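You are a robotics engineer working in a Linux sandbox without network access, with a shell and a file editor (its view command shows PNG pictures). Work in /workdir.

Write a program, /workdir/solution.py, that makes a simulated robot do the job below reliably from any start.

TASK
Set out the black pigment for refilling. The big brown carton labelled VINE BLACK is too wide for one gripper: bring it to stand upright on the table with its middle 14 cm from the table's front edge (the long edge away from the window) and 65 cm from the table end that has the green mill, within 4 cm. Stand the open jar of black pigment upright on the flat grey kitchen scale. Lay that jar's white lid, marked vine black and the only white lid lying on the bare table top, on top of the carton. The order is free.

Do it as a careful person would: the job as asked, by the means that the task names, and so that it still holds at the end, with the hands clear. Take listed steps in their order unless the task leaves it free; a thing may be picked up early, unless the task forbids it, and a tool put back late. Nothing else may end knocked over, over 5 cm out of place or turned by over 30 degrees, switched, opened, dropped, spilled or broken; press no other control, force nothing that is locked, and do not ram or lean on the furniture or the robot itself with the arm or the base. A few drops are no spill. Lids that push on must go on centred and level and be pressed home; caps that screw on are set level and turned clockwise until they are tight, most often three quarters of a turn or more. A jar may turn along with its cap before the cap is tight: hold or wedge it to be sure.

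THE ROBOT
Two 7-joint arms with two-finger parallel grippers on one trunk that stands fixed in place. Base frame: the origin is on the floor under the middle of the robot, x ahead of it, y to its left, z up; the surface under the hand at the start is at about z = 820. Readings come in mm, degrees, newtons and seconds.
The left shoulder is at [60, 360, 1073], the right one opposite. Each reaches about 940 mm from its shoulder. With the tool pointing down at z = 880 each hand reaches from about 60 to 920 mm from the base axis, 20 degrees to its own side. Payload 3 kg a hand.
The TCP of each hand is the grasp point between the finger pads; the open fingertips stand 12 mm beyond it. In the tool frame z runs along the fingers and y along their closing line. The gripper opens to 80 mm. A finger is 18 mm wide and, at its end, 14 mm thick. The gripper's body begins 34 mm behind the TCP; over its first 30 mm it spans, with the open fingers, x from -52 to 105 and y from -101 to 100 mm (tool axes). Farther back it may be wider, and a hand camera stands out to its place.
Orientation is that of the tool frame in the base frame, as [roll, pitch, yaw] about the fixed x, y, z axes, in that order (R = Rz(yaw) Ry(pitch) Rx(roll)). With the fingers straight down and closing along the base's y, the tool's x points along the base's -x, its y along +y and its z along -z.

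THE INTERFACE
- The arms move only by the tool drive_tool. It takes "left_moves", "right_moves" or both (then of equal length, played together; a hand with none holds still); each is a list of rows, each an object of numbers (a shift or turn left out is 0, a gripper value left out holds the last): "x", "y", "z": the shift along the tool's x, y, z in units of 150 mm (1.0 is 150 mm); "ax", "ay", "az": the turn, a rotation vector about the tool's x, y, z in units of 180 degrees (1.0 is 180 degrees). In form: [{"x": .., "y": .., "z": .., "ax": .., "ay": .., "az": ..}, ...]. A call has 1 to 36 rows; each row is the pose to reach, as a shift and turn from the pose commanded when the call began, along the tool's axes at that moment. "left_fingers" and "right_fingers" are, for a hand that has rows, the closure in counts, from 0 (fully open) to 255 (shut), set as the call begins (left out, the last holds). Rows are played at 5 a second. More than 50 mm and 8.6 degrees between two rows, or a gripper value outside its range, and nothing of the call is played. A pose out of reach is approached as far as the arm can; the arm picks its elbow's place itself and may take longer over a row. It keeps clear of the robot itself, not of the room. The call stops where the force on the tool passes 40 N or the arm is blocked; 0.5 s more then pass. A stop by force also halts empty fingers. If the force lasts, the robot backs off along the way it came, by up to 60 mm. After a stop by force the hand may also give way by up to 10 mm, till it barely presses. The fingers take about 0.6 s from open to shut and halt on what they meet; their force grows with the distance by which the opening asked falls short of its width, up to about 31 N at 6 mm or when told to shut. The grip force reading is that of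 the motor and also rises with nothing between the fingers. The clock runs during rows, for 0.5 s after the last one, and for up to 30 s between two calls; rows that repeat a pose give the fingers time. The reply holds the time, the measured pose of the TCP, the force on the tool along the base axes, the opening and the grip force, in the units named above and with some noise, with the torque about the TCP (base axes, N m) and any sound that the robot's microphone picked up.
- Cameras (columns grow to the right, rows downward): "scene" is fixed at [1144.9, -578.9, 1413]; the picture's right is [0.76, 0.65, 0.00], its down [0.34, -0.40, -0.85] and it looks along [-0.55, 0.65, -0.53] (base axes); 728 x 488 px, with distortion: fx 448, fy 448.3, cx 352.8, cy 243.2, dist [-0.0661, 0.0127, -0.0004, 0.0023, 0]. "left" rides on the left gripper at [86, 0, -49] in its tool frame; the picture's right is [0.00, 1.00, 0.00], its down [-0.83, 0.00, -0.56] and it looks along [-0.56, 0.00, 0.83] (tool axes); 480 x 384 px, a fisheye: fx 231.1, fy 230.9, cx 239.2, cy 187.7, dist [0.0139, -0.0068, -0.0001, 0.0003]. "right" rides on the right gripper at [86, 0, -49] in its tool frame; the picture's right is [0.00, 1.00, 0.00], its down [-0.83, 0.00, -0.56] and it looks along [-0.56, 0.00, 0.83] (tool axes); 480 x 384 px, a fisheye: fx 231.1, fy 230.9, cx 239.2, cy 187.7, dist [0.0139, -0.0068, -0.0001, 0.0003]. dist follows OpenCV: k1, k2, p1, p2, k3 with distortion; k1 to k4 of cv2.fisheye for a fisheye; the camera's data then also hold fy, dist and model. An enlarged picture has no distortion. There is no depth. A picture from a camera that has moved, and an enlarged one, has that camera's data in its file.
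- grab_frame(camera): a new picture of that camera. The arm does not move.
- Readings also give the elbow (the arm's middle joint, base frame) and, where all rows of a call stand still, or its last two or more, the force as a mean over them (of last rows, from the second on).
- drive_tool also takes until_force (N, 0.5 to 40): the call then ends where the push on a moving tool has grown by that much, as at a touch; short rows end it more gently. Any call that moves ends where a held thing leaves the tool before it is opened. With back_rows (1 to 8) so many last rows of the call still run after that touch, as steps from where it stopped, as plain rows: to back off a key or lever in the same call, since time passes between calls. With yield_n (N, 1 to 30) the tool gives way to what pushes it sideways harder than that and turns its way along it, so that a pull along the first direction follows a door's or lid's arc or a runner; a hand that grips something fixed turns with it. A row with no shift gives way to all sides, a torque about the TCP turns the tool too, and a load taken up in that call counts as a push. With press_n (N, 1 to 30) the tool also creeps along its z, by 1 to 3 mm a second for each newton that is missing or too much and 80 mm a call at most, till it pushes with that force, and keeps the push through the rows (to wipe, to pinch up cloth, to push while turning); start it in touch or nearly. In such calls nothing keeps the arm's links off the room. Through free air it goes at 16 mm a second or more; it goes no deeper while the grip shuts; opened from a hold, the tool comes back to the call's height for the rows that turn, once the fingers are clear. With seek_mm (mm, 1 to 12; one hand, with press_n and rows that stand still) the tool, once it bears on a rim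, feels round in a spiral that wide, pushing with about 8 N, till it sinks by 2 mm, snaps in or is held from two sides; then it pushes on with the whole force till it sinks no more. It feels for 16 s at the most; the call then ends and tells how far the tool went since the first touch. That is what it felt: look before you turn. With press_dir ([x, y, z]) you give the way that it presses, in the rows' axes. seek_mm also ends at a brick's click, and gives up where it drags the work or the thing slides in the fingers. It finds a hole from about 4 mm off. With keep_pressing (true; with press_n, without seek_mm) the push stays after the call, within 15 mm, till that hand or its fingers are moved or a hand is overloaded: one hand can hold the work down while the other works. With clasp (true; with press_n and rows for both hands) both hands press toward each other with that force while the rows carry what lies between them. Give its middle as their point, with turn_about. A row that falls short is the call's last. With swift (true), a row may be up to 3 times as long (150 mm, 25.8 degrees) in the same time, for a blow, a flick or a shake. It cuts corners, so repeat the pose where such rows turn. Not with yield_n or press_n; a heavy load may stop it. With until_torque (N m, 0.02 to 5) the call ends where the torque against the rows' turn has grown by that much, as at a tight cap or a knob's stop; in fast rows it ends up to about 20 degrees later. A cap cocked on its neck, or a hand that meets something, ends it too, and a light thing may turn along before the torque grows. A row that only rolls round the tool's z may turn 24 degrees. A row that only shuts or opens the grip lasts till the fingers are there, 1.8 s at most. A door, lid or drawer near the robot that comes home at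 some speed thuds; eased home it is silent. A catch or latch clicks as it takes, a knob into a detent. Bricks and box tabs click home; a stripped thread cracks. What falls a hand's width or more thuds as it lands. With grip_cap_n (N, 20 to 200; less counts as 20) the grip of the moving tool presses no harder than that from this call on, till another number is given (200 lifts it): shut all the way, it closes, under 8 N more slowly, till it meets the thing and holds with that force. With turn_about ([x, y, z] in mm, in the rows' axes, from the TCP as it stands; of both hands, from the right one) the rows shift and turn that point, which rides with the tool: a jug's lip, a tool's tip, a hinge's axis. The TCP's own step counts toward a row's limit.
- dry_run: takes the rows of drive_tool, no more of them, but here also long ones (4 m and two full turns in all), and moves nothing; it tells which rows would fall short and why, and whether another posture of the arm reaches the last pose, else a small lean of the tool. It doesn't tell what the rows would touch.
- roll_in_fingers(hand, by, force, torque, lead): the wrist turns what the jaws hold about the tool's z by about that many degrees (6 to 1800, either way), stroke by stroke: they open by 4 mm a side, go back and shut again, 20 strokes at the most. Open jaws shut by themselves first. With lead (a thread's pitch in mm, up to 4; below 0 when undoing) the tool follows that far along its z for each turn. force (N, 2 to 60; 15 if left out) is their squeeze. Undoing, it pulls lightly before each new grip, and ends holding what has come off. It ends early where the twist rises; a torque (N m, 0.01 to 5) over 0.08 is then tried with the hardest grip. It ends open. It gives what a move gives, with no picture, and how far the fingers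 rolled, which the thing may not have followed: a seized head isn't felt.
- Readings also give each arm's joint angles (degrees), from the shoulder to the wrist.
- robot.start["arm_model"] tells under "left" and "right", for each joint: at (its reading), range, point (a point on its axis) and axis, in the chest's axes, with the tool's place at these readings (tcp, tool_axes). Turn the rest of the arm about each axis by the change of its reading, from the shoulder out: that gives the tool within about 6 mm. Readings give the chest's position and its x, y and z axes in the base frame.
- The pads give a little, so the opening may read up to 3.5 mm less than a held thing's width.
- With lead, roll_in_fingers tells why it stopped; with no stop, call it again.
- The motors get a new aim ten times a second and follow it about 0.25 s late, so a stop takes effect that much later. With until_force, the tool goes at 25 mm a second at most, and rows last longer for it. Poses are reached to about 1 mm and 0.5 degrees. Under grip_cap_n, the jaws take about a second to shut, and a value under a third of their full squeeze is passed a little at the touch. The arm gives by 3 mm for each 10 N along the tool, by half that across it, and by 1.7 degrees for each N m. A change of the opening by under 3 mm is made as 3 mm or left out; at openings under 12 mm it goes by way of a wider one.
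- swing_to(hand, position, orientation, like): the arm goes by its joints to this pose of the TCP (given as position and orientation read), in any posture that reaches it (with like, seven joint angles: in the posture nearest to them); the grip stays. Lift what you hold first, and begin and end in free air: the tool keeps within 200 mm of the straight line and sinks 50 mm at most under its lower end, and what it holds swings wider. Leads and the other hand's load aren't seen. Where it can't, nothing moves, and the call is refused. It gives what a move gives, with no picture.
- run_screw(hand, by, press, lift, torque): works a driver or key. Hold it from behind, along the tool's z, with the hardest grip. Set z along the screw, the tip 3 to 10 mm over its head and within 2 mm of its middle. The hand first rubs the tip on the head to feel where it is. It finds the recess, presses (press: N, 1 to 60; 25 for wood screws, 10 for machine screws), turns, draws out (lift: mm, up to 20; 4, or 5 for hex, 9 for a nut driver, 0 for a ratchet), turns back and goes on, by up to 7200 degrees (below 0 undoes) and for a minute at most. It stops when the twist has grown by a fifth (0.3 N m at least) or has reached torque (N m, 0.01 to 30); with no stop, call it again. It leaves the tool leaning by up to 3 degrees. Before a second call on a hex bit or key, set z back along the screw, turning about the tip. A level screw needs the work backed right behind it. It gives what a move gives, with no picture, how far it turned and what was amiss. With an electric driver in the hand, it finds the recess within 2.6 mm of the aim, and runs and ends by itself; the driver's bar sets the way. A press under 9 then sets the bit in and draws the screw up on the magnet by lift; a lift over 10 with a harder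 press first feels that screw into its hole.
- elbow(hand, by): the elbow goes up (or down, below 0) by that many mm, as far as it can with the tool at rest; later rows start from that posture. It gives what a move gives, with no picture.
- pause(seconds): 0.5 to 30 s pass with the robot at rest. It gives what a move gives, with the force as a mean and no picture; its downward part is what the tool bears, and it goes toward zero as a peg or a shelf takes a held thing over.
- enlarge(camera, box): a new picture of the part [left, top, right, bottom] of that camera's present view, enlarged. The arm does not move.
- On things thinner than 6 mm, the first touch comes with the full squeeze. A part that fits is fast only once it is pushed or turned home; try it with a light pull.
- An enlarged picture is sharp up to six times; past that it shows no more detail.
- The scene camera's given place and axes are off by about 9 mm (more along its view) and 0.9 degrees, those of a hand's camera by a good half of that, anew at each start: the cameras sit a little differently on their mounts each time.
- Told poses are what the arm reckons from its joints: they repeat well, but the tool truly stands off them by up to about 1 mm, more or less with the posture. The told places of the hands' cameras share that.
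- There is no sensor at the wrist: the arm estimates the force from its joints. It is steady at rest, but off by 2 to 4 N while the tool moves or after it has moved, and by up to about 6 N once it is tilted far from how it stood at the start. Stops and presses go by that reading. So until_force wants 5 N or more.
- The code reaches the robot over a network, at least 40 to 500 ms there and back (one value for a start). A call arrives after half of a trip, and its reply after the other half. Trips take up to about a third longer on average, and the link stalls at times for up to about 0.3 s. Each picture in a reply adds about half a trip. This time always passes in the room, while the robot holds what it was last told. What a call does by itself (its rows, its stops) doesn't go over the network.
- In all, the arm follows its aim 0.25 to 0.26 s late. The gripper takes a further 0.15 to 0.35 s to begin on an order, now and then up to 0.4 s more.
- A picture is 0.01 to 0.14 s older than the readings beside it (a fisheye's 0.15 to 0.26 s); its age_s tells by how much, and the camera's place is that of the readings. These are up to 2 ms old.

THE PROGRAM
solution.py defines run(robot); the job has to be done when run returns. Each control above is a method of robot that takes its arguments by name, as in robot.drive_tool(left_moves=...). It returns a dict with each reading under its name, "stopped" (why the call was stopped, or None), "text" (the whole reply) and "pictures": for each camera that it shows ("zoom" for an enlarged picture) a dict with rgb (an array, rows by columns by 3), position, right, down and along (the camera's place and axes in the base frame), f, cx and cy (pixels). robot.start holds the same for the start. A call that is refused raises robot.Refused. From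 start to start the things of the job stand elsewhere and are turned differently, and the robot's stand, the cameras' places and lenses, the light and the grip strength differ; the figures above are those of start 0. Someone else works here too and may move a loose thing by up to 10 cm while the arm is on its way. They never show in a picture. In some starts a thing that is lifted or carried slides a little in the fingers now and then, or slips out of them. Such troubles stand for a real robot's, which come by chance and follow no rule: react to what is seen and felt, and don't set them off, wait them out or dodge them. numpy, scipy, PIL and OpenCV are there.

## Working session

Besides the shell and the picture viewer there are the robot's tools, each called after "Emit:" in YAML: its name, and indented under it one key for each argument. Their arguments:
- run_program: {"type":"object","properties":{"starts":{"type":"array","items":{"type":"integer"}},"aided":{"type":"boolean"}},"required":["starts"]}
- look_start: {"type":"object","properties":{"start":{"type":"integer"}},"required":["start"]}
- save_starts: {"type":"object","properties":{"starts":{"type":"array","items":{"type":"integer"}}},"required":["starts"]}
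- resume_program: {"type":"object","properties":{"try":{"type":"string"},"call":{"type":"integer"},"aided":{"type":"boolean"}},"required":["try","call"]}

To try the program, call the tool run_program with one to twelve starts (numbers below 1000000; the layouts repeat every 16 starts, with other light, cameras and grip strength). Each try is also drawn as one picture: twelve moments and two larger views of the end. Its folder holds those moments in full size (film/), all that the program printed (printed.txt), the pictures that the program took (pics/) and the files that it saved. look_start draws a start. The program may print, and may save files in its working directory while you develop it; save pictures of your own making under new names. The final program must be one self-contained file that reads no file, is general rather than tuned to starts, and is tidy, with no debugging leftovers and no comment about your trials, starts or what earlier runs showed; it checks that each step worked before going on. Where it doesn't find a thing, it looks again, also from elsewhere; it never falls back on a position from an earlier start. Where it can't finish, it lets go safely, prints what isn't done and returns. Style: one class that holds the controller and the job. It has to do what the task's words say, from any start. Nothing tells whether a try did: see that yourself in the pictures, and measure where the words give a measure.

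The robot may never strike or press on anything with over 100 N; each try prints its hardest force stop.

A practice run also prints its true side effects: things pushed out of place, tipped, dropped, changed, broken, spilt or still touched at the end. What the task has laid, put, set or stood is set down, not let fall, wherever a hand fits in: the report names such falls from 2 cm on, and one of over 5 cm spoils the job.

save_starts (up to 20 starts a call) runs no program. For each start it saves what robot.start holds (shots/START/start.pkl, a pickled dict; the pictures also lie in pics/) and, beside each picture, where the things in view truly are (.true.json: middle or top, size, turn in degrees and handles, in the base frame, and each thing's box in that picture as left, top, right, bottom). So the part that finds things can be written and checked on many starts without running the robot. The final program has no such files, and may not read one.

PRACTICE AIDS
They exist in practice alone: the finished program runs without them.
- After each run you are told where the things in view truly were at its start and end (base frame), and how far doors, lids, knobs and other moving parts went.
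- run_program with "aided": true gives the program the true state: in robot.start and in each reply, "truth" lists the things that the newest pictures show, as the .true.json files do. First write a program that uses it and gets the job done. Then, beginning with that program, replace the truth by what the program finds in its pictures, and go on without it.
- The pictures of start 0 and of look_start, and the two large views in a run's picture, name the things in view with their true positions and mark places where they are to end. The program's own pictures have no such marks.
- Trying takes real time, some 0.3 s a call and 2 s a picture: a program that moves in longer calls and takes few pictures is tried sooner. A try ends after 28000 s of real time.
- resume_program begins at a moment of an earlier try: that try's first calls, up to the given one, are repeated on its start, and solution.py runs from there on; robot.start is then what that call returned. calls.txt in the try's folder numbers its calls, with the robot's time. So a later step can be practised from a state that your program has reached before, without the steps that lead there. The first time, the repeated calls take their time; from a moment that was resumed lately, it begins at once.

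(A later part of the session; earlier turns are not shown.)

View /workdir/tmp/m.png

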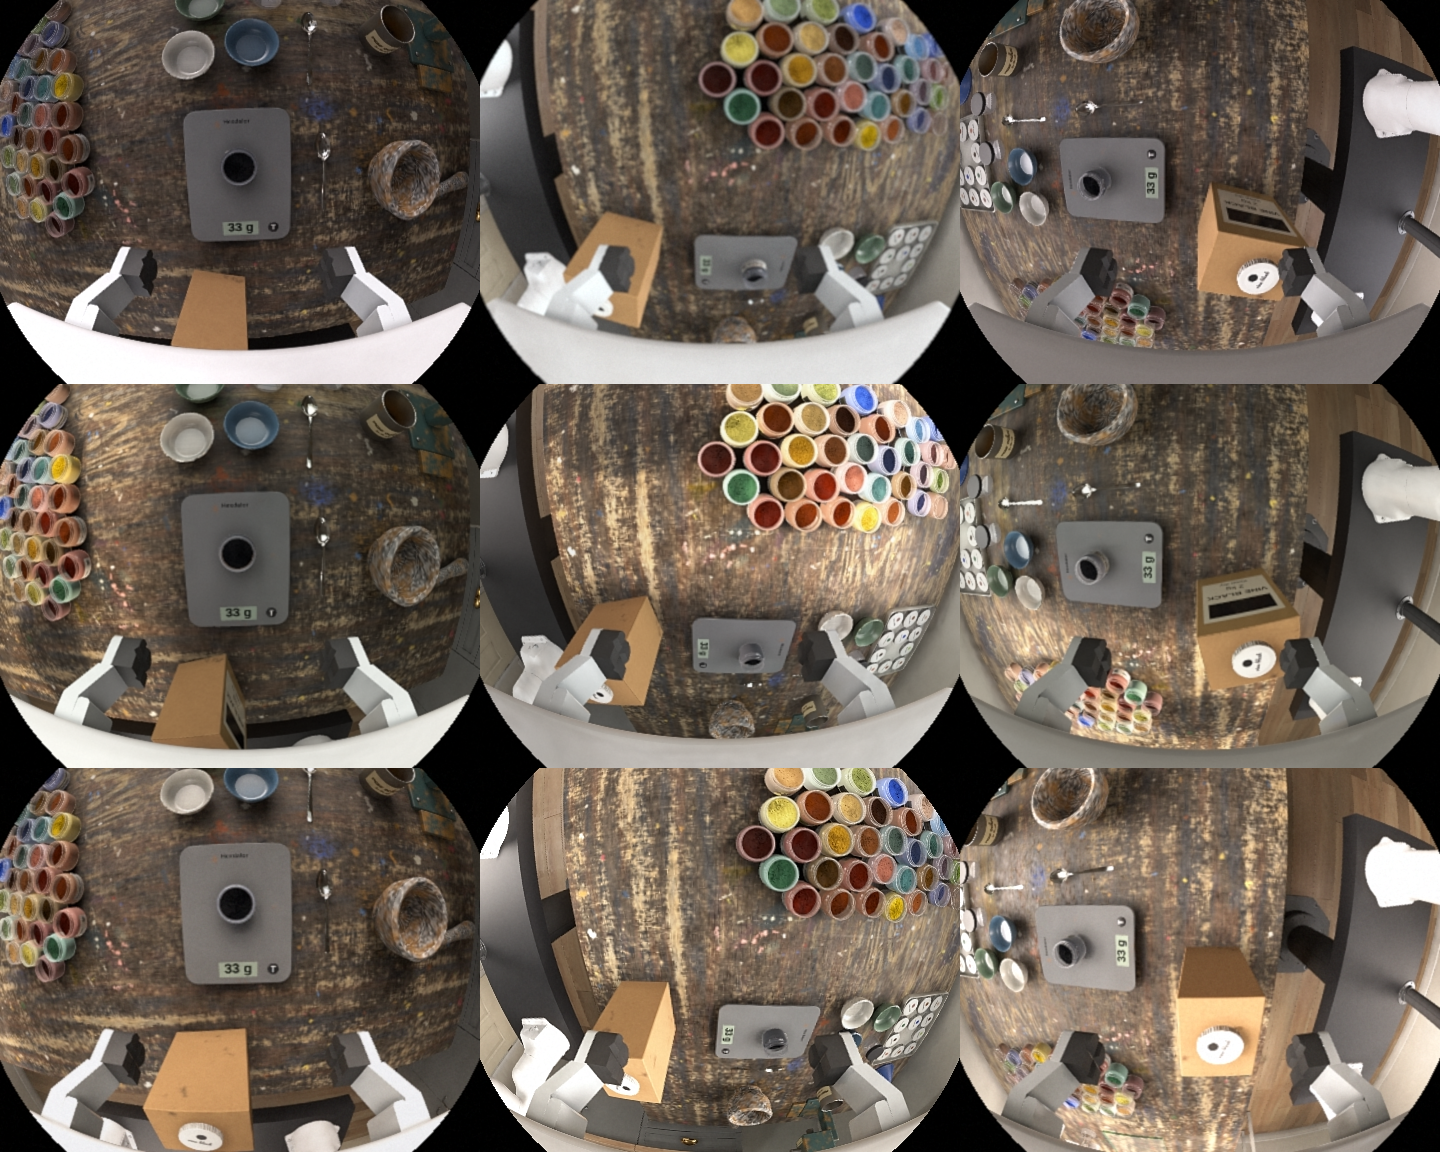

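```bash
cd /workdir && cat build.sh && wc -l dev/*.py && cat dev/a_head.py dev/b_geom.py
```

```text
cd /workdir; cat dev/[a-f]_*.py > solution.py
if [ -n "$1" ]; then cat dev/debug.py >> solution.py; echo "MODE='$1'; TRIES=${2:-4}" >> solution.py; fi
python3 -c "import ast;ast.parse(open('/workdir/solution.py').read())"
   53 dev/a_head.py
  114 dev/b_geom.py
   41 dev/base.py
   41 dev/baseq.py
   96 dev/c_table.py
  227 dev/d_things.py
   76 dev/debug.py
  162 dev/e_plan.py
  598 dev/f_job.py
   17 dev/load.py
   52 dev/survey.py
 1477 total
"""Sets out the black pigment: carton to its place, jar onto the scale, lid onto the carton.

Lengths are in mm and angles in degrees, in the base frame unless said otherwise.
"""
from itertools import combinations, product
from types import SimpleNamespace

import cv2
import numpy as np
from scipy import ndimage, sparse
from scipy.optimize import least_squares
from scipy.sparse.csgraph import dijkstra
from scipy.spatial.transform import Rotation

HANDS = ("left", "right")
UP = np.array([0.0, 0.0, 1.0])
TOOL_DOWN = np.diag([-1.0, 1.0, -1.0])
TABLE_Z = 820.0

FROM_FRONT, FROM_END = 140.0, 650.0
CARTON = np.array([130.0, 100.0, 190.0])
SCALE = np.array([220.0, 170.0, 18.0])
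DISPLAY_OFFSET, PAN_OFFSET = 89.0, -18.0
JAR_RADIUS, JAR_HEIGHT = 27.5, 47.0
LID_RADIUS, LID_HEIGHT = 28.0, 10.0

# Areas are given as least x, least y, greatest x, greatest y.
MAP_AREA = (150.0, -1050.0, 1110.0, 750.0)
WORK_AREA = (250.0, -560.0, 1040.0, 720.0)
MAP_STEP = 2.0

FOREARM_RADIUS, LEAST_ELBOW_BEND = 58.0, 36.0
FULL_OPENING = 80.0
MAX_ROWS, ROW_TIME = 36, 0.2

TRAVEL_HEIGHT, HIGH_REACH, FULL_REACH = 290.0, 700.0, 920.0
LOOK_GAP, CARRY_GAP = 105.0, 15.0
RELAY_COST = 3.0
CLASP_HEIGHT, CLASP_GAP, CLASP_OPENING, CLASP_LIFT, CLASP_FORCE = 135.0, 55.0, 50.0, 20.0, 25.0

# Poses to look from, as (x, y, height over the table, yaw, lean) for the left and for the right hand.
EDGE_LOOKS = (((620, 380, 330, 0, -28), (470, -690, 320, -30, -28)),
              ((740, 300, 300, -175, -20), (540, -700, 320, 50, -15)),
              ((520, 300, 330, 70, -15), (500, -480, 320, 85, -28)))
MORE_EDGE_LOOKS = (((450, 300, 380, 0, -28), (400, -850, 380, 40, -28)),
                   ((450, 100, 380, -90, -20), (450, -760, 360, -40, -25)))
WORK_LOOKS = (((730, 370, 295, -90, -20), (720, -170, 300, 175, -22)),
              ((660, 130, 320, -90, -8), (540, -230, 350, 90, -15)),
              ((740, 450, 300, -175, -22), (560, -90, 340, 20, -18)),
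              ((560, 330, 350, 0, -22), (660, -380, 320, 90, -22)),
              ((740, 130, 300, -190, -22), (420, -250, 380, 20, -20)))


# ---------------------------------------------------------------- geometry

def turn(axis, angle):
    return Rotation.from_euler(axis, angle, degrees=True).as_matrix()


def tool_axes(yaw, lean):
    """Fingers down, leaning toward the heading yaw; the camera is on the side opposite to that heading."""
    return turn("z", yaw) @ turn("y", -lean) @ TOOL_DOWN


def heading(angle):
    return np.array([np.cos(np.radians(angle)), np.sin(np.radians(angle))])


def bearing(vectors):
    return np.degrees(np.arctan2(vectors[..., 1], vectors[..., 0]))


def wrap(angle, period=360.0):
    return (angle + period / 2) % period - period / 2


def length(vectors):
    return np.sqrt(np.einsum("...i,...i", vectors, vectors))


def at_height(xy, z):
    xy = np.asarray(xy, float)[..., :2]
    return np.concatenate([xy, np.broadcast_to(z, xy.shape[:-1])[..., None]], axis=-1)


def square(centre, half):
    return centre[0] - half, centre[1] - half, centre[0] + half, centre[1] + half


def grid(area, step):
    """The xy of the cells of an area; rows run along x and columns along y."""
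    xs, ys = (area[k] + step * np.arange(int(round((area[k + 2] - area[k]) / step)) + 1) for k in (0, 1))
    return np.stack(np.meshgrid(xs, ys, indexing="ij"), axis=-1)


# ---------------------------------------------------------------- hand cameras

def project(view, points):
    """Pixels of points in a fisheye view."""
    local = (points - view.position) @ view.axes
    radial = np.hypot(local[..., 0], local[..., 1]) + 1e-9
    theta = np.minimum(np.arctan2(radial, local[..., 2]), 1.6)
    bent = theta * np.polyval([*view.dist[::-1], 1.0], theta ** 2)
    return local[..., :2] * (bent / radial)[..., None] * view.focal + view.centre


def camera_rays(view, pixels):
    """Directions of pixels in the camera's own axes."""
    flat = (np.asarray(pixels, float) - view.centre) / view.focal
    bent = length(flat) + 1e-9
    theta = bent
    for _ in range(5):
        theta = bent / np.polyval([*view.dist[::-1], 1.0], theta ** 2)
    return at_height(flat * (np.sin(theta) / bent)[..., None], np.cos(theta))


def hit_level(origin, rays, z):
    """The xy at which rays come down to the height z."""
    reach = (z - origin[..., 2]) / np.minimum(rays[..., 2], -1e-3)
    return origin[..., :2] + rays[..., :2] * reach[..., None]


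def mount_camera(view, error):
    """Sets a view's pose from the told one and the mount's error (shift and turn in the camera's axes)."""
    view.position = view.told_position + view.told_axes @ error[:3]
    view.axes = view.told_axes @ Rotation.from_rotvec(error[3:], degrees=True).as_matrix()


def make_view(hand, picture, tcp, axes, opening, error):
    """A hand camera's picture with its pose and a mask of the pixels that the gripper leaves free."""
    view = SimpleNamespace(
        hand=hand, rgb=np.asarray(picture["rgb"], np.float32), dist=np.array(picture["dist"][:4], float),
        focal=np.array([picture["f"], picture["fy"]]), centre=np.array([picture["cx"], picture["cy"]]),
        told_position=np.array(picture["position"], float),
        told_axes=np.column_stack([picture["right"], picture["down"], picture["along"]]))
    mount_camera(view, error)
    rays = camera_rays(view, np.indices(view.rgb.shape[:2])[::-1].transpose(1, 2, 0))
    in_tool = rays @ view.axes.T @ axes
    free = (rays[..., 2] > np.cos(np.radians(59))) & (in_tool[..., 2] > -0.36 * in_tool[..., 0])
    view.free = free.astype(np.uint8)
    for side, (thickness, near, far) in product((-1, 1), ((19, -8, 16), (32, -40, 0))):
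        corners = np.array(list(product((-13, 13), side * (opening / 2 + np.array([-4, thickness])), (near, far))))
        outline = cv2.convexHull(project(view, tcp + corners @ axes.T).astype(np.int32))
        cv2.fillConvexPoly(view.free, outline, 0)
    return view


def sample(view, points, image=None):
    """What a view, or an image made from it, shows at points, and at which of them it shows anything."""
    image = view.rgb if image is None else np.asarray(image, np.float32)
    shape, count = points.shape[:-1], points.size // 3
    pixels = np.resize(project(view, points).astype(np.float32), (count // 256 + 1, 256, 2))
    values = cv2.remap(image, pixels, None, cv2.INTER_LINEAR).reshape((-1,) + image.shape[2:])[:count]
    seen = cv2.remap(view.free, pixels, None, cv2.INTER_NEAREST).ravel()[:count] > 0
    return values.reshape(shape + image.shape[2:]), seen.reshape(shape)


def steepness(view, points):
    """Cosine of the angle between the vertical and the line of sight to each point."""
    sight = view.position - points
    return sight[..., 2] / length(sight)


def blur(image, sigma):
    return cv2.GaussianBlur(np.asarray(image, np.float32), (0, 0), sigma)
```

```bash
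cd /workdir && cat dev/f_job.py
```

```text
# ---------------------------------------------------------------- the robot and its job

class PigmentJob:
    """Looks over the table, does the first part of the job that is still open, and looks again, until all is done.

    A step that goes amiss raises RuntimeError; the hands then let go and the next look decides how to go on.
    """

    def __init__(self, robot):
        self.robot = robot
        self.readings = robot.start
        self.arm = {hand: make_arm(robot.start, hand) for hand in HANDS}
        self.mount_error = {hand: np.zeros(6) for hand in HANDS}
        self.table_z = TABLE_Z
        self.corner = self.carton = self.scale = self.jar = self.lid = None
        self.other_jars = []
        self.tried_grasps, self.tried_clasps = [], []

    # ------------------------------------------------------------ moving

    def pose(self, hand):
        return np.array(self.readings[f"{hand}_position"], float), turn("xyz", self.readings[f"{hand}_orientation"])

    def opening(self, hand):
        return self.readings[f"{hand}_width"]

    def rows(self, paths):
        """The rows of drive_tool for a list of poses for each hand."""
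        moves = {}
        for hand, path in paths.items():
            tcp, axes = self.pose(hand)
            steps = [[*((there - tcp) @ axes / 150), *(Rotation.from_matrix(axes.T @ turned).as_rotvec() / np.pi)]
                     for there, turned in path]
            moves[f"{hand}_moves"] = [dict(zip(("x", "y", "z", "ax", "ay", "az"), map(float, step))) for step in steps]
        return moves

    def drive(self, paths, **options):
        """Plays lists of poses and tells why they were stopped, if they were."""
        for first in range(0, max(map(len, paths.values())), MAX_ROWS):
            part = {hand: path[first:first + MAX_ROWS] for hand, path in paths.items()}
            self.readings = self.robot.drive_tool(**self.rows(part), **options)
            if self.readings["stopped"]:
                return self.readings["stopped"]
            if any(length(self.pose(hand)[0] - path[-1][0]) > 25 for hand, path in part.items()):
                return "a hand fell short of its pose"
        return None

    def in_reach(self, paths):
        return "every row is in reach" in self.robot.dry_run(**self.rows(paths))["text"]

    @staticmethod
    def paced(ways, speed, spin=33.0, eased=True):
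        """Poses, one for each row, along ways given as functions of 0 to 1; speeds are per second."""
        needed = 1.0
        for way in ways.values():
            marks = [way(share) for share in np.linspace(0, 1, 13)]
            for (tcp, axes), (there, turned) in zip(marks, marks[1:]):
                angle = np.degrees(Rotation.from_matrix(axes.T @ turned).magnitude())
                needed = max(needed, 12 * max(length(there - tcp) / speed, angle / spin) / ROW_TIME)
        pace = np.ones(int(np.ceil(needed)))
        if eased:
            pace = np.convolve(pace, np.ones(5))
        shares = [*(np.cumsum(pace) / pace.sum()), 1.0]
        return {hand: [way(share) for share in shares] for hand, way in ways.items()}

    def straight_way(self, hand, there, turned=None):
        tcp, axes = self.pose(hand)
        spin = np.zeros(3) if turned is None else Rotation.from_matrix(turned @ axes.T).as_rotvec()
        return lambda share: (tcp + share * (there - tcp), Rotation.from_rotvec(share * spin).as_matrix() @ axes)

    def glide(self, goals, speed, **options):
        """Drives hands straight to poses (a place and, if they are to change, the axes); tells why they were stopped."""
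        ways = {hand: self.straight_way(hand, *goal) for hand, goal in goals.items()}
        return self.drive(self.paced(ways, speed), **options)

    def move(self, goals, speed, **options):
        """Takes hands to poses through what ought to be free air; one light touch may be the force reading's noise."""
        for _ in range(2):
            stopped = self.glide(goals, speed, **options)
            if all(length(self.pose(hand)[0] - goal[0]) < 6 for hand, goal in goals.items()) and not stopped:
                return
            if stopped and "as was asked" not in stopped:
                break
        raise RuntimeError(stopped or "a hand fell short of its pose")

    def rise(self, hands):
        level = self.table_z + TRAVEL_HEIGHT
        low = {hand: (at_height(self.pose(hand)[0], level),) for hand in hands if self.pose(hand)[0][2] < level - 20}
        if low:
            self.glide(low, 150)
        if any(self.pose(hand)[0][2] < level - 50 for hand in hands):
            raise RuntimeError("a hand could not rise")

    def postures(self, hand, paths):
        """An arm's postures along equally long lists of poses: one posture for each step, with a row for each list."""
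        arm, postures = self.arm[hand], []
        for poses in zip(*paths):
            tcp, axes = (np.array(part) for part in zip(*poses))
            joints = postures[-1].joints if postures else plain_joints(arm, tcp, axes)
            postures.append(reach_for(arm, joints, tcp, axes))
        return postures

    def swing(self, hand, pose):
        """Takes an empty hand to a pose that lies above everything in its way, into the posture that plans count on."""
        self.rise([hand])
        self.readings = self.robot.swing_to(
            hand=hand, position=pose[0].tolist(), like=self.postures(hand, [[pose]])[0].joints[0].tolist(),
            orientation=Rotation.from_matrix(pose[1]).as_euler("xyz", degrees=True).tolist())
        if self.readings["stopped"]:
            raise RuntimeError(self.readings["stopped"])

    def make_way_for(self, hand):
        """Draws the other hand back to its own side, its camera toward the work."""
        other = HANDS[1 - HANDS.index(hand)]
        side = self.arm[other].side
        aside = np.array([480.0, side * 440.0, self.table_z + 360])
        if length(self.pose(other)[0] - aside) > 20:
            self.swing(other, (aside, tool_axes(-side * 90, 10)))

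    def swing_both(self, poses):
        self.rise(HANDS)
        try:
            self.swing("left", poses["left"])
        except self.robot.Refused:
            self.make_way_for("left")
            self.swing("left", poses["left"])
        self.swing("right", poses["right"])

    def set_fingers(self, hands, opening):
        closure = {f"{hand}_fingers": int(round(255 * (1 - opening / FULL_OPENING))) for hand in hands}
        self.drive({hand: [self.pose(hand)] * 6 for hand in hands}, **closure)

    def touch_down(self, hand, lowest):
        """Lowers a hand till it meets the same resistance twice, and tells whether it did above the height lowest."""
        touched = np.inf
        for _ in range(6):
            way = self.straight_way(hand, at_height(self.pose(hand)[0], lowest))
            stopped = self.drive(self.paced({hand: way}, 9, eased=False), until_force=6)
            if not stopped or "as was asked" not in stopped:
                return False
            if touched - self.pose(hand)[0][2] < 1.0:
                return True
            touched = self.pose(hand)[0][2]
        return False

    # ------------------------------------------------------------ looking

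    def view_of(self, hand, picture):
        return make_view(hand, picture, *self.pose(hand), self.opening(hand), self.mount_error[hand])

    def look(self, hands=HANDS):
        self.readings = self.robot.pause(seconds=0.5)
        return [self.view_of(hand, self.robot.grab_frame(camera=hand)["pictures"][hand]) for hand in hands]

    def look_from(self, poses):
        try:
            self.swing_both({hand: (np.array([x, y, self.table_z + height]), tool_axes(yaw, lean))
                             for hand, (x, y, height, yaw, lean) in zip(HANDS, poses)})
        except (RuntimeError, self.robot.Refused) as trouble:
            print(f"Looking from where the hands got to: {trouble}")
        return self.look()

    def survey(self):
        """Calibrates the hand cameras on the table top and finds the table's edges."""
        views = [self.view_of(hand, self.robot.start["pictures"][hand]) for hand in HANDS]
        for looks in (EDGE_LOOKS + WORK_LOOKS[:2], MORE_EDGE_LOOKS):
            for poses in looks:
                views += self.look_from(poses)
            for _ in range(2):
                self.mount_error, self.table_z = calibrate(views, self.table_z)
            self.corner = find_table_corner(views, self.table_z)
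            if self.corner:
                break
        return views

    def support_at(self, xy):
        """The carton or the scale if it is at that place, else None for the table."""
        return next((block for block in (self.carton, self.scale) if block and side_gap(block, xy) < 0), None)

    def floor_at(self, xy):
        support = self.support_at(xy)
        return top_of(support) if support else self.table_z

    def find_resting(self, finder, views, area, blocks):
        """What a finder sees on the table and on top of blocks."""
        things = [thing for thing in finder(views, area, self.table_z) if self.support_at(thing.xy) is None]
        for block in filter(None, blocks):
            on_top = finder(views, square(block.xy, length(block.size[:2]) / 2), top_of(block))
            things += [thing for thing in on_top if self.support_at(thing.xy) is block]
        return things

    def on_table(self, area):
        """An area without the part of it that lies before the table, where the floor has the carton's colour."""
        if not self.corner:
            return area
        front = self.corner.xy[0] - np.tan(np.radians(self.corner.yaw)) * (np.array(area[1::2]) - self.corner.xy[1])
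        return (max(area[0], front.min()), *area[1:])

    def take_stock(self, views):
        """Finds the things of the job in views and tells whether all were seen."""
        area = self.on_table(WORK_AREA)
        self.carton = find_carton(views, area, self.table_z, self.carton)
        self.scale = find_scale(views, area, self.table_z, self.scale)
        jars = self.find_resting(find_jars, views, area, [self.scale])
        self.jar = blackest(jars)
        self.other_jars = [jar for jar in jars if jar is not self.jar]
        lids = self.find_resting(find_lids, views, area, [self.scale, self.carton])
        self.lid = clearest([lid for lid in lids if lid.floor > self.table_z], 0.2) or clearest(lids, 0.35)
        return all((self.carton, self.scale, self.jar, self.lid))

    def look_round(self):
        """Looks over the work from two places, and from more while something is missing."""
        views = self.look_from(WORK_LOOKS[0])
        for poses in WORK_LOOKS[1:]:
            views += self.look_from(poses)
            if self.take_stock(views):
                return

    def find_again(self, block):
        """The carton or the scale as the hands see it from where they are, near its last place, or None."""
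        finder = find_carton if block is self.carton else find_scale
        return finder(self.look(), self.on_table(square(block.xy, 240)), self.table_z, block)

    def obstacles(self, but):
        things = [self.carton, self.scale, self.jar, self.lid, *self.other_jars]
        return [thing for thing in things if thing and thing is not but]

    def is_tall(self, thing):
        return top_of(thing) > self.table_z + 100

    def from_front(self, xy):
        return (xy - self.corner.xy) @ heading(self.corner.yaw)

    def strain(self, hand, posture, things):
        """How near each row of a posture comes to the joints' ends, to the table and to things."""
        balls = arm_balls(self.arm[hand], posture)
        room = np.minimum(clearance(balls, things), (balls[..., 2] - balls[..., 3]).min(axis=1) - self.table_z)
        return tightness(posture.spare, 1, 4) + tightness(room, 4, 7)

    # ------------------------------------------------------------ the carton

    def carton_goal(self):
        return self.corner.xy + FROM_FRONT * heading(self.corner.yaw) + FROM_END * heading(self.corner.yaw + 90)

    def clasp_poses(self, clasp, xy, gap, height=CLASP_HEIGHT):
        """Both hands' poses at a gap from straddling two opposite upright edges of the carton, standing at xy."""
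        bisector = clasp.yaw + clasp.edge
        edge = turn("z", clasp.yaw)[:2, :2] @ (np.sign(heading(clasp.edge)) * CARTON[:2] / 2)
        tips = edge + gap * heading(bisector) - CLASP_OPENING / 2 * heading(bisector - clasp.skew)
        offset = tips + 14 * heading(bisector + clasp.skew)
        return {hand: (at_height(xy + side * offset, self.table_z + height),
                       tool_axes(bisector + clasp.skew + 90 * (side - 1), -clasp.lean))
                for hand, side in zip(HANDS, (1, -1))}

    def clasp_paths(self, clasp):
        first, last = clasp.places[0], clasp.places[-1]
        steps = [(first, CLASP_GAP, TRAVEL_HEIGHT), (first, CLASP_GAP), *((xy, 0) for xy in clasp.places),
                 (last, CLASP_GAP), (last, CLASP_GAP, TRAVEL_HEIGHT)]
        poses = [self.clasp_poses(clasp, *step) for step in steps]
        return {hand: [pose[hand] for pose in poses] for hand in HANDS}

    def carton_route(self):
        """Places along a way for the carton, no more than one call's carry apart."""
        things = [thing for thing in self.obstacles(self.carton) if self.support_at(thing.xy) is not self.carton]
        route = plan_route(self.carton.xy, self.carton_goal(), lambda xy: np.min(
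            [self.from_front(xy) + 20] + [side_gap(thing, xy) for thing in things], axis=0) - length(CARTON[:2]) / 2)
        return places_along(route, 125)

    def plan_clasp(self):
        """Which edges to clasp, how to skew and lean the hands, and the places that the carry goes through."""
        places, clasps = self.carton_route(), []
        for edge, skew, lean in product((45, 135, 225, 315), (-16, 16, -24, 24, -8, 8), (76, 62, 50)):
            askew = abs(wrap(self.carton.yaw + edge + skew - 90))
            cost = (76 - lean) / 10 + askew / 30 + abs(abs(skew) - 18) / 8 + 2 * self.tried_clasps.count((edge, skew, lean))
            if askew < 70:
                clasps.append(SimpleNamespace(yaw=self.carton.yaw, edge=edge, skew=skew, lean=lean, places=places, cost=cost))
        costs, paths = np.array([clasp.cost for clasp in clasps]), [self.clasp_paths(clasp) for clasp in clasps]
        for hand in HANDS:
            postures = self.postures(hand, [path[hand] for path in paths])
            costs += np.max([self.strain(hand, posture, self.obstacles(self.carton)) for posture in postures], axis=0)
        if np.isinf(costs.min()):
            raise RuntimeError("the hands cannot reach round the carton")
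        return clasps[costs.argmin()]

    def confirm_carton(self, within=12.0):
        """Makes sure that the carton still stands where it was seen, and takes its place anew."""
        seen = self.find_again(self.carton)
        if not seen or length(seen.xy - self.carton.xy) > within or abs(wrap(seen.yaw - self.carton.yaw, 180)) > within / 3:
< truncated lines 289-319 >
...ak
            self.shift_clasped(-4 * UP)
        self.shift_clasped(0, 6)
        self.carton.xy = self.between_hands()[:2]
        if trouble:
            raise RuntimeError(trouble)

    def set_out_carton(self):
        clasp = self.plan_clasp()
        self.tried_clasps.append((clasp.edge, clasp.skew, clasp.lean))
        self.swing_both(self.clasp_poses(clasp, self.carton.xy, CLASP_GAP, TRAVEL_HEIGHT))
        if not self.in_reach(self.clasp_paths(clasp)):
            raise RuntimeError("the arms would fall short")
        xy = self.confirm_carton()
        try:
            self.move(self.clasp_poses(clasp, xy, CLASP_GAP), 50, until_force=10)
            xy = self.confirm_carton()
            self.set_fingers(HANDS, CLASP_OPENING)
            self.move(self.clasp_poses(clasp, xy, 10), 40, until_force=8)
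            self.carry_carton(clasp)
        finally:
            self.set_fingers(HANDS, FULL_OPENING)
            middle = self.between_hands()
            self.glide(self.clasp_poses(clasp, middle[:2], CLASP_GAP, middle[2] - self.table_z), 30)
            self.rise(HANDS)

    # ------------------------------------------------------------ the jar and the lid

    def grasp_pose(self, grasp, xy, level):
        """The hand's pose with the grasped thing's foot at a station; the last joint stays as it is between them."""
        yaw = bearing(xy - self.arm[grasp.hand].shoulder) + grasp.twist
        return at_height(xy, level + grasp.height), tool_axes(yaw, grasp.lean)

    def way_in(self, hand, xy, floor):
        """Stations in a line from the height of travel, where the arm reaches less far, down to over a place."""
        shoulder, high = self.arm[hand].shoulder, self.table_z + TRAVEL_HEIGHT - 15
        nearer = shoulder + (xy - shoulder) * min(1.0, HIGH_REACH / length(xy - shoulder))
        return list(zip(np.linspace(nearer, xy, 4), np.linspace(high, min(floor + LOOK_GAP, high), 4)))

    def rate_grasps(self, hand, thing, stations):
        """The grasps with which a hand might take a thing through stations, each with a cost for how awkward it is."""
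        grasps = []
        for twist, lean, opening in product(range(0, 360, 10), range(-40, 17, 8), (FULL_OPENING, 68.0)):
            tips = 12 * np.cos(np.radians(lean)) + 9 * abs(np.sin(np.radians(lean)))
            cost = abs(lean) / 10 + max(lean, -8 * (lean + 24), 0) / 20 + (FULL_OPENING - opening) / 10
            cost += sum(4 * np.exp(-(wrap(twist - tried.twist) / 25) ** 2 - ((lean - tried.lean) / 12) ** 2)
                        for tried in self.tried_grasps if tried.hand == hand)
            grasps.append(SimpleNamespace(hand=hand, twist=twist, lean=lean, opening=opening, cost=cost,
                                          height=max(thing.height - 21, tips + 1.5), stations=stations))
        strain, squeeze = np.zeros((2, len(grasps)))
        passed = [*self.way_in(hand, *stations[0]), *stations, *self.way_in(hand, *stations[-1])[::-1]]
        postures = self.postures(hand, [[self.grasp_pose(grasp, *station) for station in passed] for grasp in grasps])
        for (xy, level), posture in zip(passed, postures):
            things = [other for other in self.obstacles(thing)
                      if self.is_tall(other) or (side_gap(other, xy) < 150 and top_of(other) > level - 20)]
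            beside = [other for other in things if top_of(other) > level + 3]
            fingers = finger_balls(posture, [grasp.opening for grasp in grasps])
            strain = np.maximum(strain, self.strain(hand, posture, things))
            squeeze = np.maximum(squeeze, tightness(clearance(fingers, beside), -2, 4))
        for grasp, cost in zip(grasps, strain + squeeze):
            grasp.cost += cost
        return grasps

    def plan_grasps(self, thing, stations):
        """For each hand and lean, the best grasp that takes a thing through stations (xy, level); best first."""
        hands = [hand for hand in HANDS if all(length(xy - self.arm[hand].shoulder) < FULL_REACH for xy, _ in stations)]
        best = {}
        for grasp in sorted((grasp for hand in hands for grasp in self.rate_grasps(hand, thing, stations)
                             if np.isfinite(grasp.cost)), key=lambda grasp: grasp.cost):
            best.setdefault((grasp.hand, grasp.lean), grasp)
        return list(best.values())

    def room_for_jar(self, grasp, level):
        """A function that tells for rows of places how much room the arm has there with the jar's foot at a level."""
        arm, radii = self.arm[grasp.hand], np.arange(300.0, FULL_REACH, 5.0)
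        outward, = self.postures(grasp.hand, [[self.grasp_pose(grasp, arm.shoulder + [radius, 0], level)]
                                              for radius in radii])
        reach = radii[outward.spare > 1].max(initial=0)
        load = on_tool(outward, [(0, 0, 0, JAR_RADIUS), (0, 33, 0, 14), (0, -33, 0, 14)])
        shapes = ((load, [thing for thing in self.obstacles(self.jar) if thing is not self.scale or top_of(thing) > level]),
                  (arm_balls(arm, outward), list(filter(self.is_tall, self.obstacles(self.jar)))))

        def room(places):
            away = places - arm.shoulder
            rows = np.searchsorted(radii[:-1], length(away))
            swings = turn("z", -bearing(away)[:, None])[:, :2, :2]
            gaps = [self.from_front(places) - 60, 3 * (reach - length(away))]
            for balls, things in shapes:
                moved = balls[rows]
                moved[..., :2] = places[:, None] + (moved[..., :2] - outward.tcp[rows, None, :2]) @ swings
                gaps.append(clearance(moved, things))
            return np.min(gaps, axis=0)

        return room

    def route_jar(self, grasp):
        """Gives a grasp a low way for the open jar that goes round the other things instead of over them."""
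        start, end = grasp.stations
        level = max(start[1], end[1]) + CARRY_GAP
        room = self.room_for_jar(grasp, level)
        route = plan_route(start[0], end[0], room)
        places = places_along(route, 5)
        leaving = np.maximum(30 - length(places - start[0]), 0)
        grasp.stations = [start, *((xy, level) for xy in route), end]
        grasp.cost += tightness((room(places) + leaving).min(), 3, 7)

    def plan_jar_carry(self, start, end):
        """The easiest grasp, with its way, that takes the jar from one station to another; its cost may be infinite."""
        best = SimpleNamespace(cost=np.inf)
        for grasp in self.plan_grasps(self.jar, [start, end]):
            if grasp.cost < best.cost - 0.5:
                self.route_jar(grasp)
                best = min(best, grasp, key=lambda grasp: grasp.cost)
        return best

    def relay_places(self, count=6):
        """Free places on the table, the likeliest first, where one hand might leave the jar for the other."""
        places = grid(WORK_AREA, 10).reshape(-1, 2)
        margins = [self.from_front(places) - 80, side_gap(self.carton, places) - 80, length(places - self.jar.xy) - 20,
                   *(side_gap(thing, places) - 40 for thing in self.obstacles(self.jar)),
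                   *(FULL_REACH - 70 - length(places - arm.shoulder) for arm in self.arm.values())]
        cost = tightness(np.min(margins, axis=0), 0, 15)
        cost += (length(places - self.jar.xy) + 2 * length(places - self.scale.pan)) / 50
        for _ in range(count):
            if np.isfinite(cost.min()):
                xy = places[cost.argmin()]
                cost[length(places - xy) < 45] = np.inf
                yield xy

    def sight(self, hand, thing):
        """Where the jar or the lid now is, as seen by the hand over it."""
        views, area = self.look([hand]), square(thing.xy, 60)
        if thing is self.jar:
            seen = blackest(find_jars(views, area, thing.floor))
        else:
            seen = clearest(find_lids(views, area, thing.floor), 0.25)
        if not seen or length(seen.xy - thing.xy) > 8:
            raise RuntimeError("it is not where it was")
        return seen.xy

    def holds(self, grasp, thing):
        return -5.5 < self.opening(grasp.hand) - 2 * thing.radius < 4

    def pick_up(self, grasp, thing):
        """Comes down on a thing, looking at it twice on the way, and shuts the fingers on it."""
        hand = grasp.hand
        if grasp.opening < FULL_OPENING:
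            self.set_fingers([hand], grasp.opening)
        sightings = []
        for hover in (LOOK_GAP, 50 + 2.5 * max(grasp.lean, 0)):
            self.move({hand: self.grasp_pose(grasp, thing.xy, thing.floor + hover)}, 120)
            sightings.append(self.sight(hand, thing))
        self.move({hand: self.grasp_pose(grasp, np.mean(sightings, axis=0), thing.floor + 38)}, 60)
        self.move({hand: self.grasp_pose(grasp, np.mean(sightings, axis=0), thing.floor)}, 22, until_force=7)
        self.set_fingers([hand], 0)
        if not self.holds(grasp, thing):
            raise RuntimeError("the fingers did not close on it")

    def carry(self, grasp, thing, stations):
        """Takes the held thing through stations (xy, height of its foot)."""
        for xy, level in stations:
            self.move({grasp.hand: self.grasp_pose(grasp, xy, level)}, 90)
            if not self.holds(grasp, thing):
                raise RuntimeError("it has slipped in the fingers")

    def stand_down(self, grasp):
        """Lowers the held thing onto what ought to lie under it, and tells whether it came to rest."""
        return self.touch_down(grasp.hand, self.floor_at(self.pose(grasp.hand)[0][:2]) + grasp.height - 8)

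    def deliver(self, grasp, thing, stations):
        """Stands the held thing down at the last station, or where its support has been moved to from there."""
        self.carry(grasp, thing, stations)
        xy, level = stations[-1]
        support = self.support_at(xy)
        for _ in range(3):
            seen = support and self.find_again(support)
            if seen and length(seen.xy - support.xy) > 15:
                xy = xy + seen.xy - support.xy
                support.xy, support.yaw = seen.xy, seen.yaw
                self.carry(grasp, thing, [(xy, level)])
            if self.stand_down(grasp):
                return
            self.carry(grasp, thing, [(xy, level)])
        self.carry(grasp, thing, stations[::-1])
        raise RuntimeError("nothing was felt under it")

    def let_go(self, grasp):
        """Opens the hand and takes it up to the height of travel."""
        hand = grasp.hand
        self.set_fingers([hand], grasp.opening)
        tcp = self.pose(hand)[0]
        high, *_, (xy, level) = self.way_in(hand, tcp[:2], self.floor_at(tcp[:2]))
        self.glide({hand: self.grasp_pose(grasp, xy, max(level, tcp[2] - grasp.height))}, 90)
        self.glide({hand: self.grasp_pose(grasp, *high)}, 150)
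        if grasp.opening < FULL_OPENING:
            self.set_fingers([hand], FULL_OPENING)

    def take(self, grasp, thing):
        """Takes a thing through a grasp's stations; whatever happens, it is stood down before the hand opens."""
        hand, (start, lifted, *onward, _) = grasp.hand, grasp.stations
        self.make_way_for(hand)
        self.tried_grasps.append(grasp)
        self.swing(hand, self.grasp_pose(grasp, *self.way_in(hand, *start)[0]))
        if not self.in_reach({hand: [self.grasp_pose(grasp, *station) for station in grasp.stations[:MAX_ROWS]]}):
            raise RuntimeError("the arm would fall short")
        try:
            self.pick_up(grasp, thing)
            self.deliver(grasp, thing, [(self.pose(hand)[0][:2], lifted[1]), *onward])
            self.tried_grasps.clear()
        except (RuntimeError, self.robot.Refused):
            if 5 < self.opening(hand) < grasp.opening - 5:
                self.stand_down(grasp)
            raise
        finally:
            self.let_go(grasp)

    def set_out_jar(self):
        """Takes the jar to the scale or, if no hand reaches both with ease, to where the other hand can take it on."""
        start, end = (self.jar.xy, self.jar.floor), (self.scale.pan, top_of(self.scale))
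        grasp = self.plan_jar_carry(start, end)
        least = grasp.cost
        for xy in self.relay_places():
            if least < 2.5 * RELAY_COST:
                break
            onward = min(self.plan_jar_carry((xy, self.table_z), end).cost, 100) + RELAY_COST
            if onward < least:
                there = self.plan_jar_carry(start, (xy, self.table_z))
                if there.cost + onward < least:
                    grasp, least = there, there.cost + onward
        if np.isinf(least):
            raise RuntimeError("no hand can get at the jar")
        self.take(grasp, self.jar)

    def set_out_lid(self):
        away, top = self.lid.xy - self.carton.xy, top_of(self.carton)
        beside = self.carton.xy + away * min(1.0, 200 / length(away))
        grasps = self.plan_grasps(self.lid, [
            (self.lid.xy, self.lid.floor), (self.lid.xy, min(self.lid.floor + 70, top + CARRY_GAP)),
            (beside, top + CARRY_GAP + 10), (self.carton.xy, top + CARRY_GAP), (self.carton.xy, top)])
        if not grasps:
            raise RuntimeError("no hand can get at the lid")
        self.take(grasps[0], self.lid)

    # ------------------------------------------------------------ the job

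    def open_parts(self):
        """The parts of the job that the last look did not show done, as (name, step, what the step needs)."""
        def rests_on(thing, block, margin):
            return thing and block and thing.floor > self.table_z and side_gap(block, thing.xy) < -margin

        parts = (
            ("the carton at its place", self.set_out_carton, (self.corner, self.carton),
             self.corner and self.carton and length(self.carton.xy - self.carton_goal()) < 18),
            ("the lid on the carton", self.set_out_lid, (self.carton, self.lid),
             rests_on(self.lid, self.carton, 22)),
            ("the jar on the scale", self.set_out_jar, (self.corner, self.carton, self.scale, self.jar),
             rests_on(self.jar, self.scale, 55)))
        return [part[:3] for part in parts if not part[3]]

    def work(self, tries=8):
        if not self.take_stock(self.survey()):
            self.look_round()
        tried = []
        while True:
            ready = [(name, step) for name, step, needs in self.open_parts() if all(needs) and tried.count(name) < tries]
            if not ready:
                break
            name, step = ready[0]
            tried.append(name)
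            try:
                step()
            except (RuntimeError, self.robot.Refused) as trouble:
                print(f"Setback with {name}: {trouble}")
            self.look_round()
        left_open = [name for name, _, _ in self.open_parts()]
        print("Not done: " + "; ".join(left_open) if left_open else "Done.")


def run(robot):
    PigmentJob(robot).work()
```

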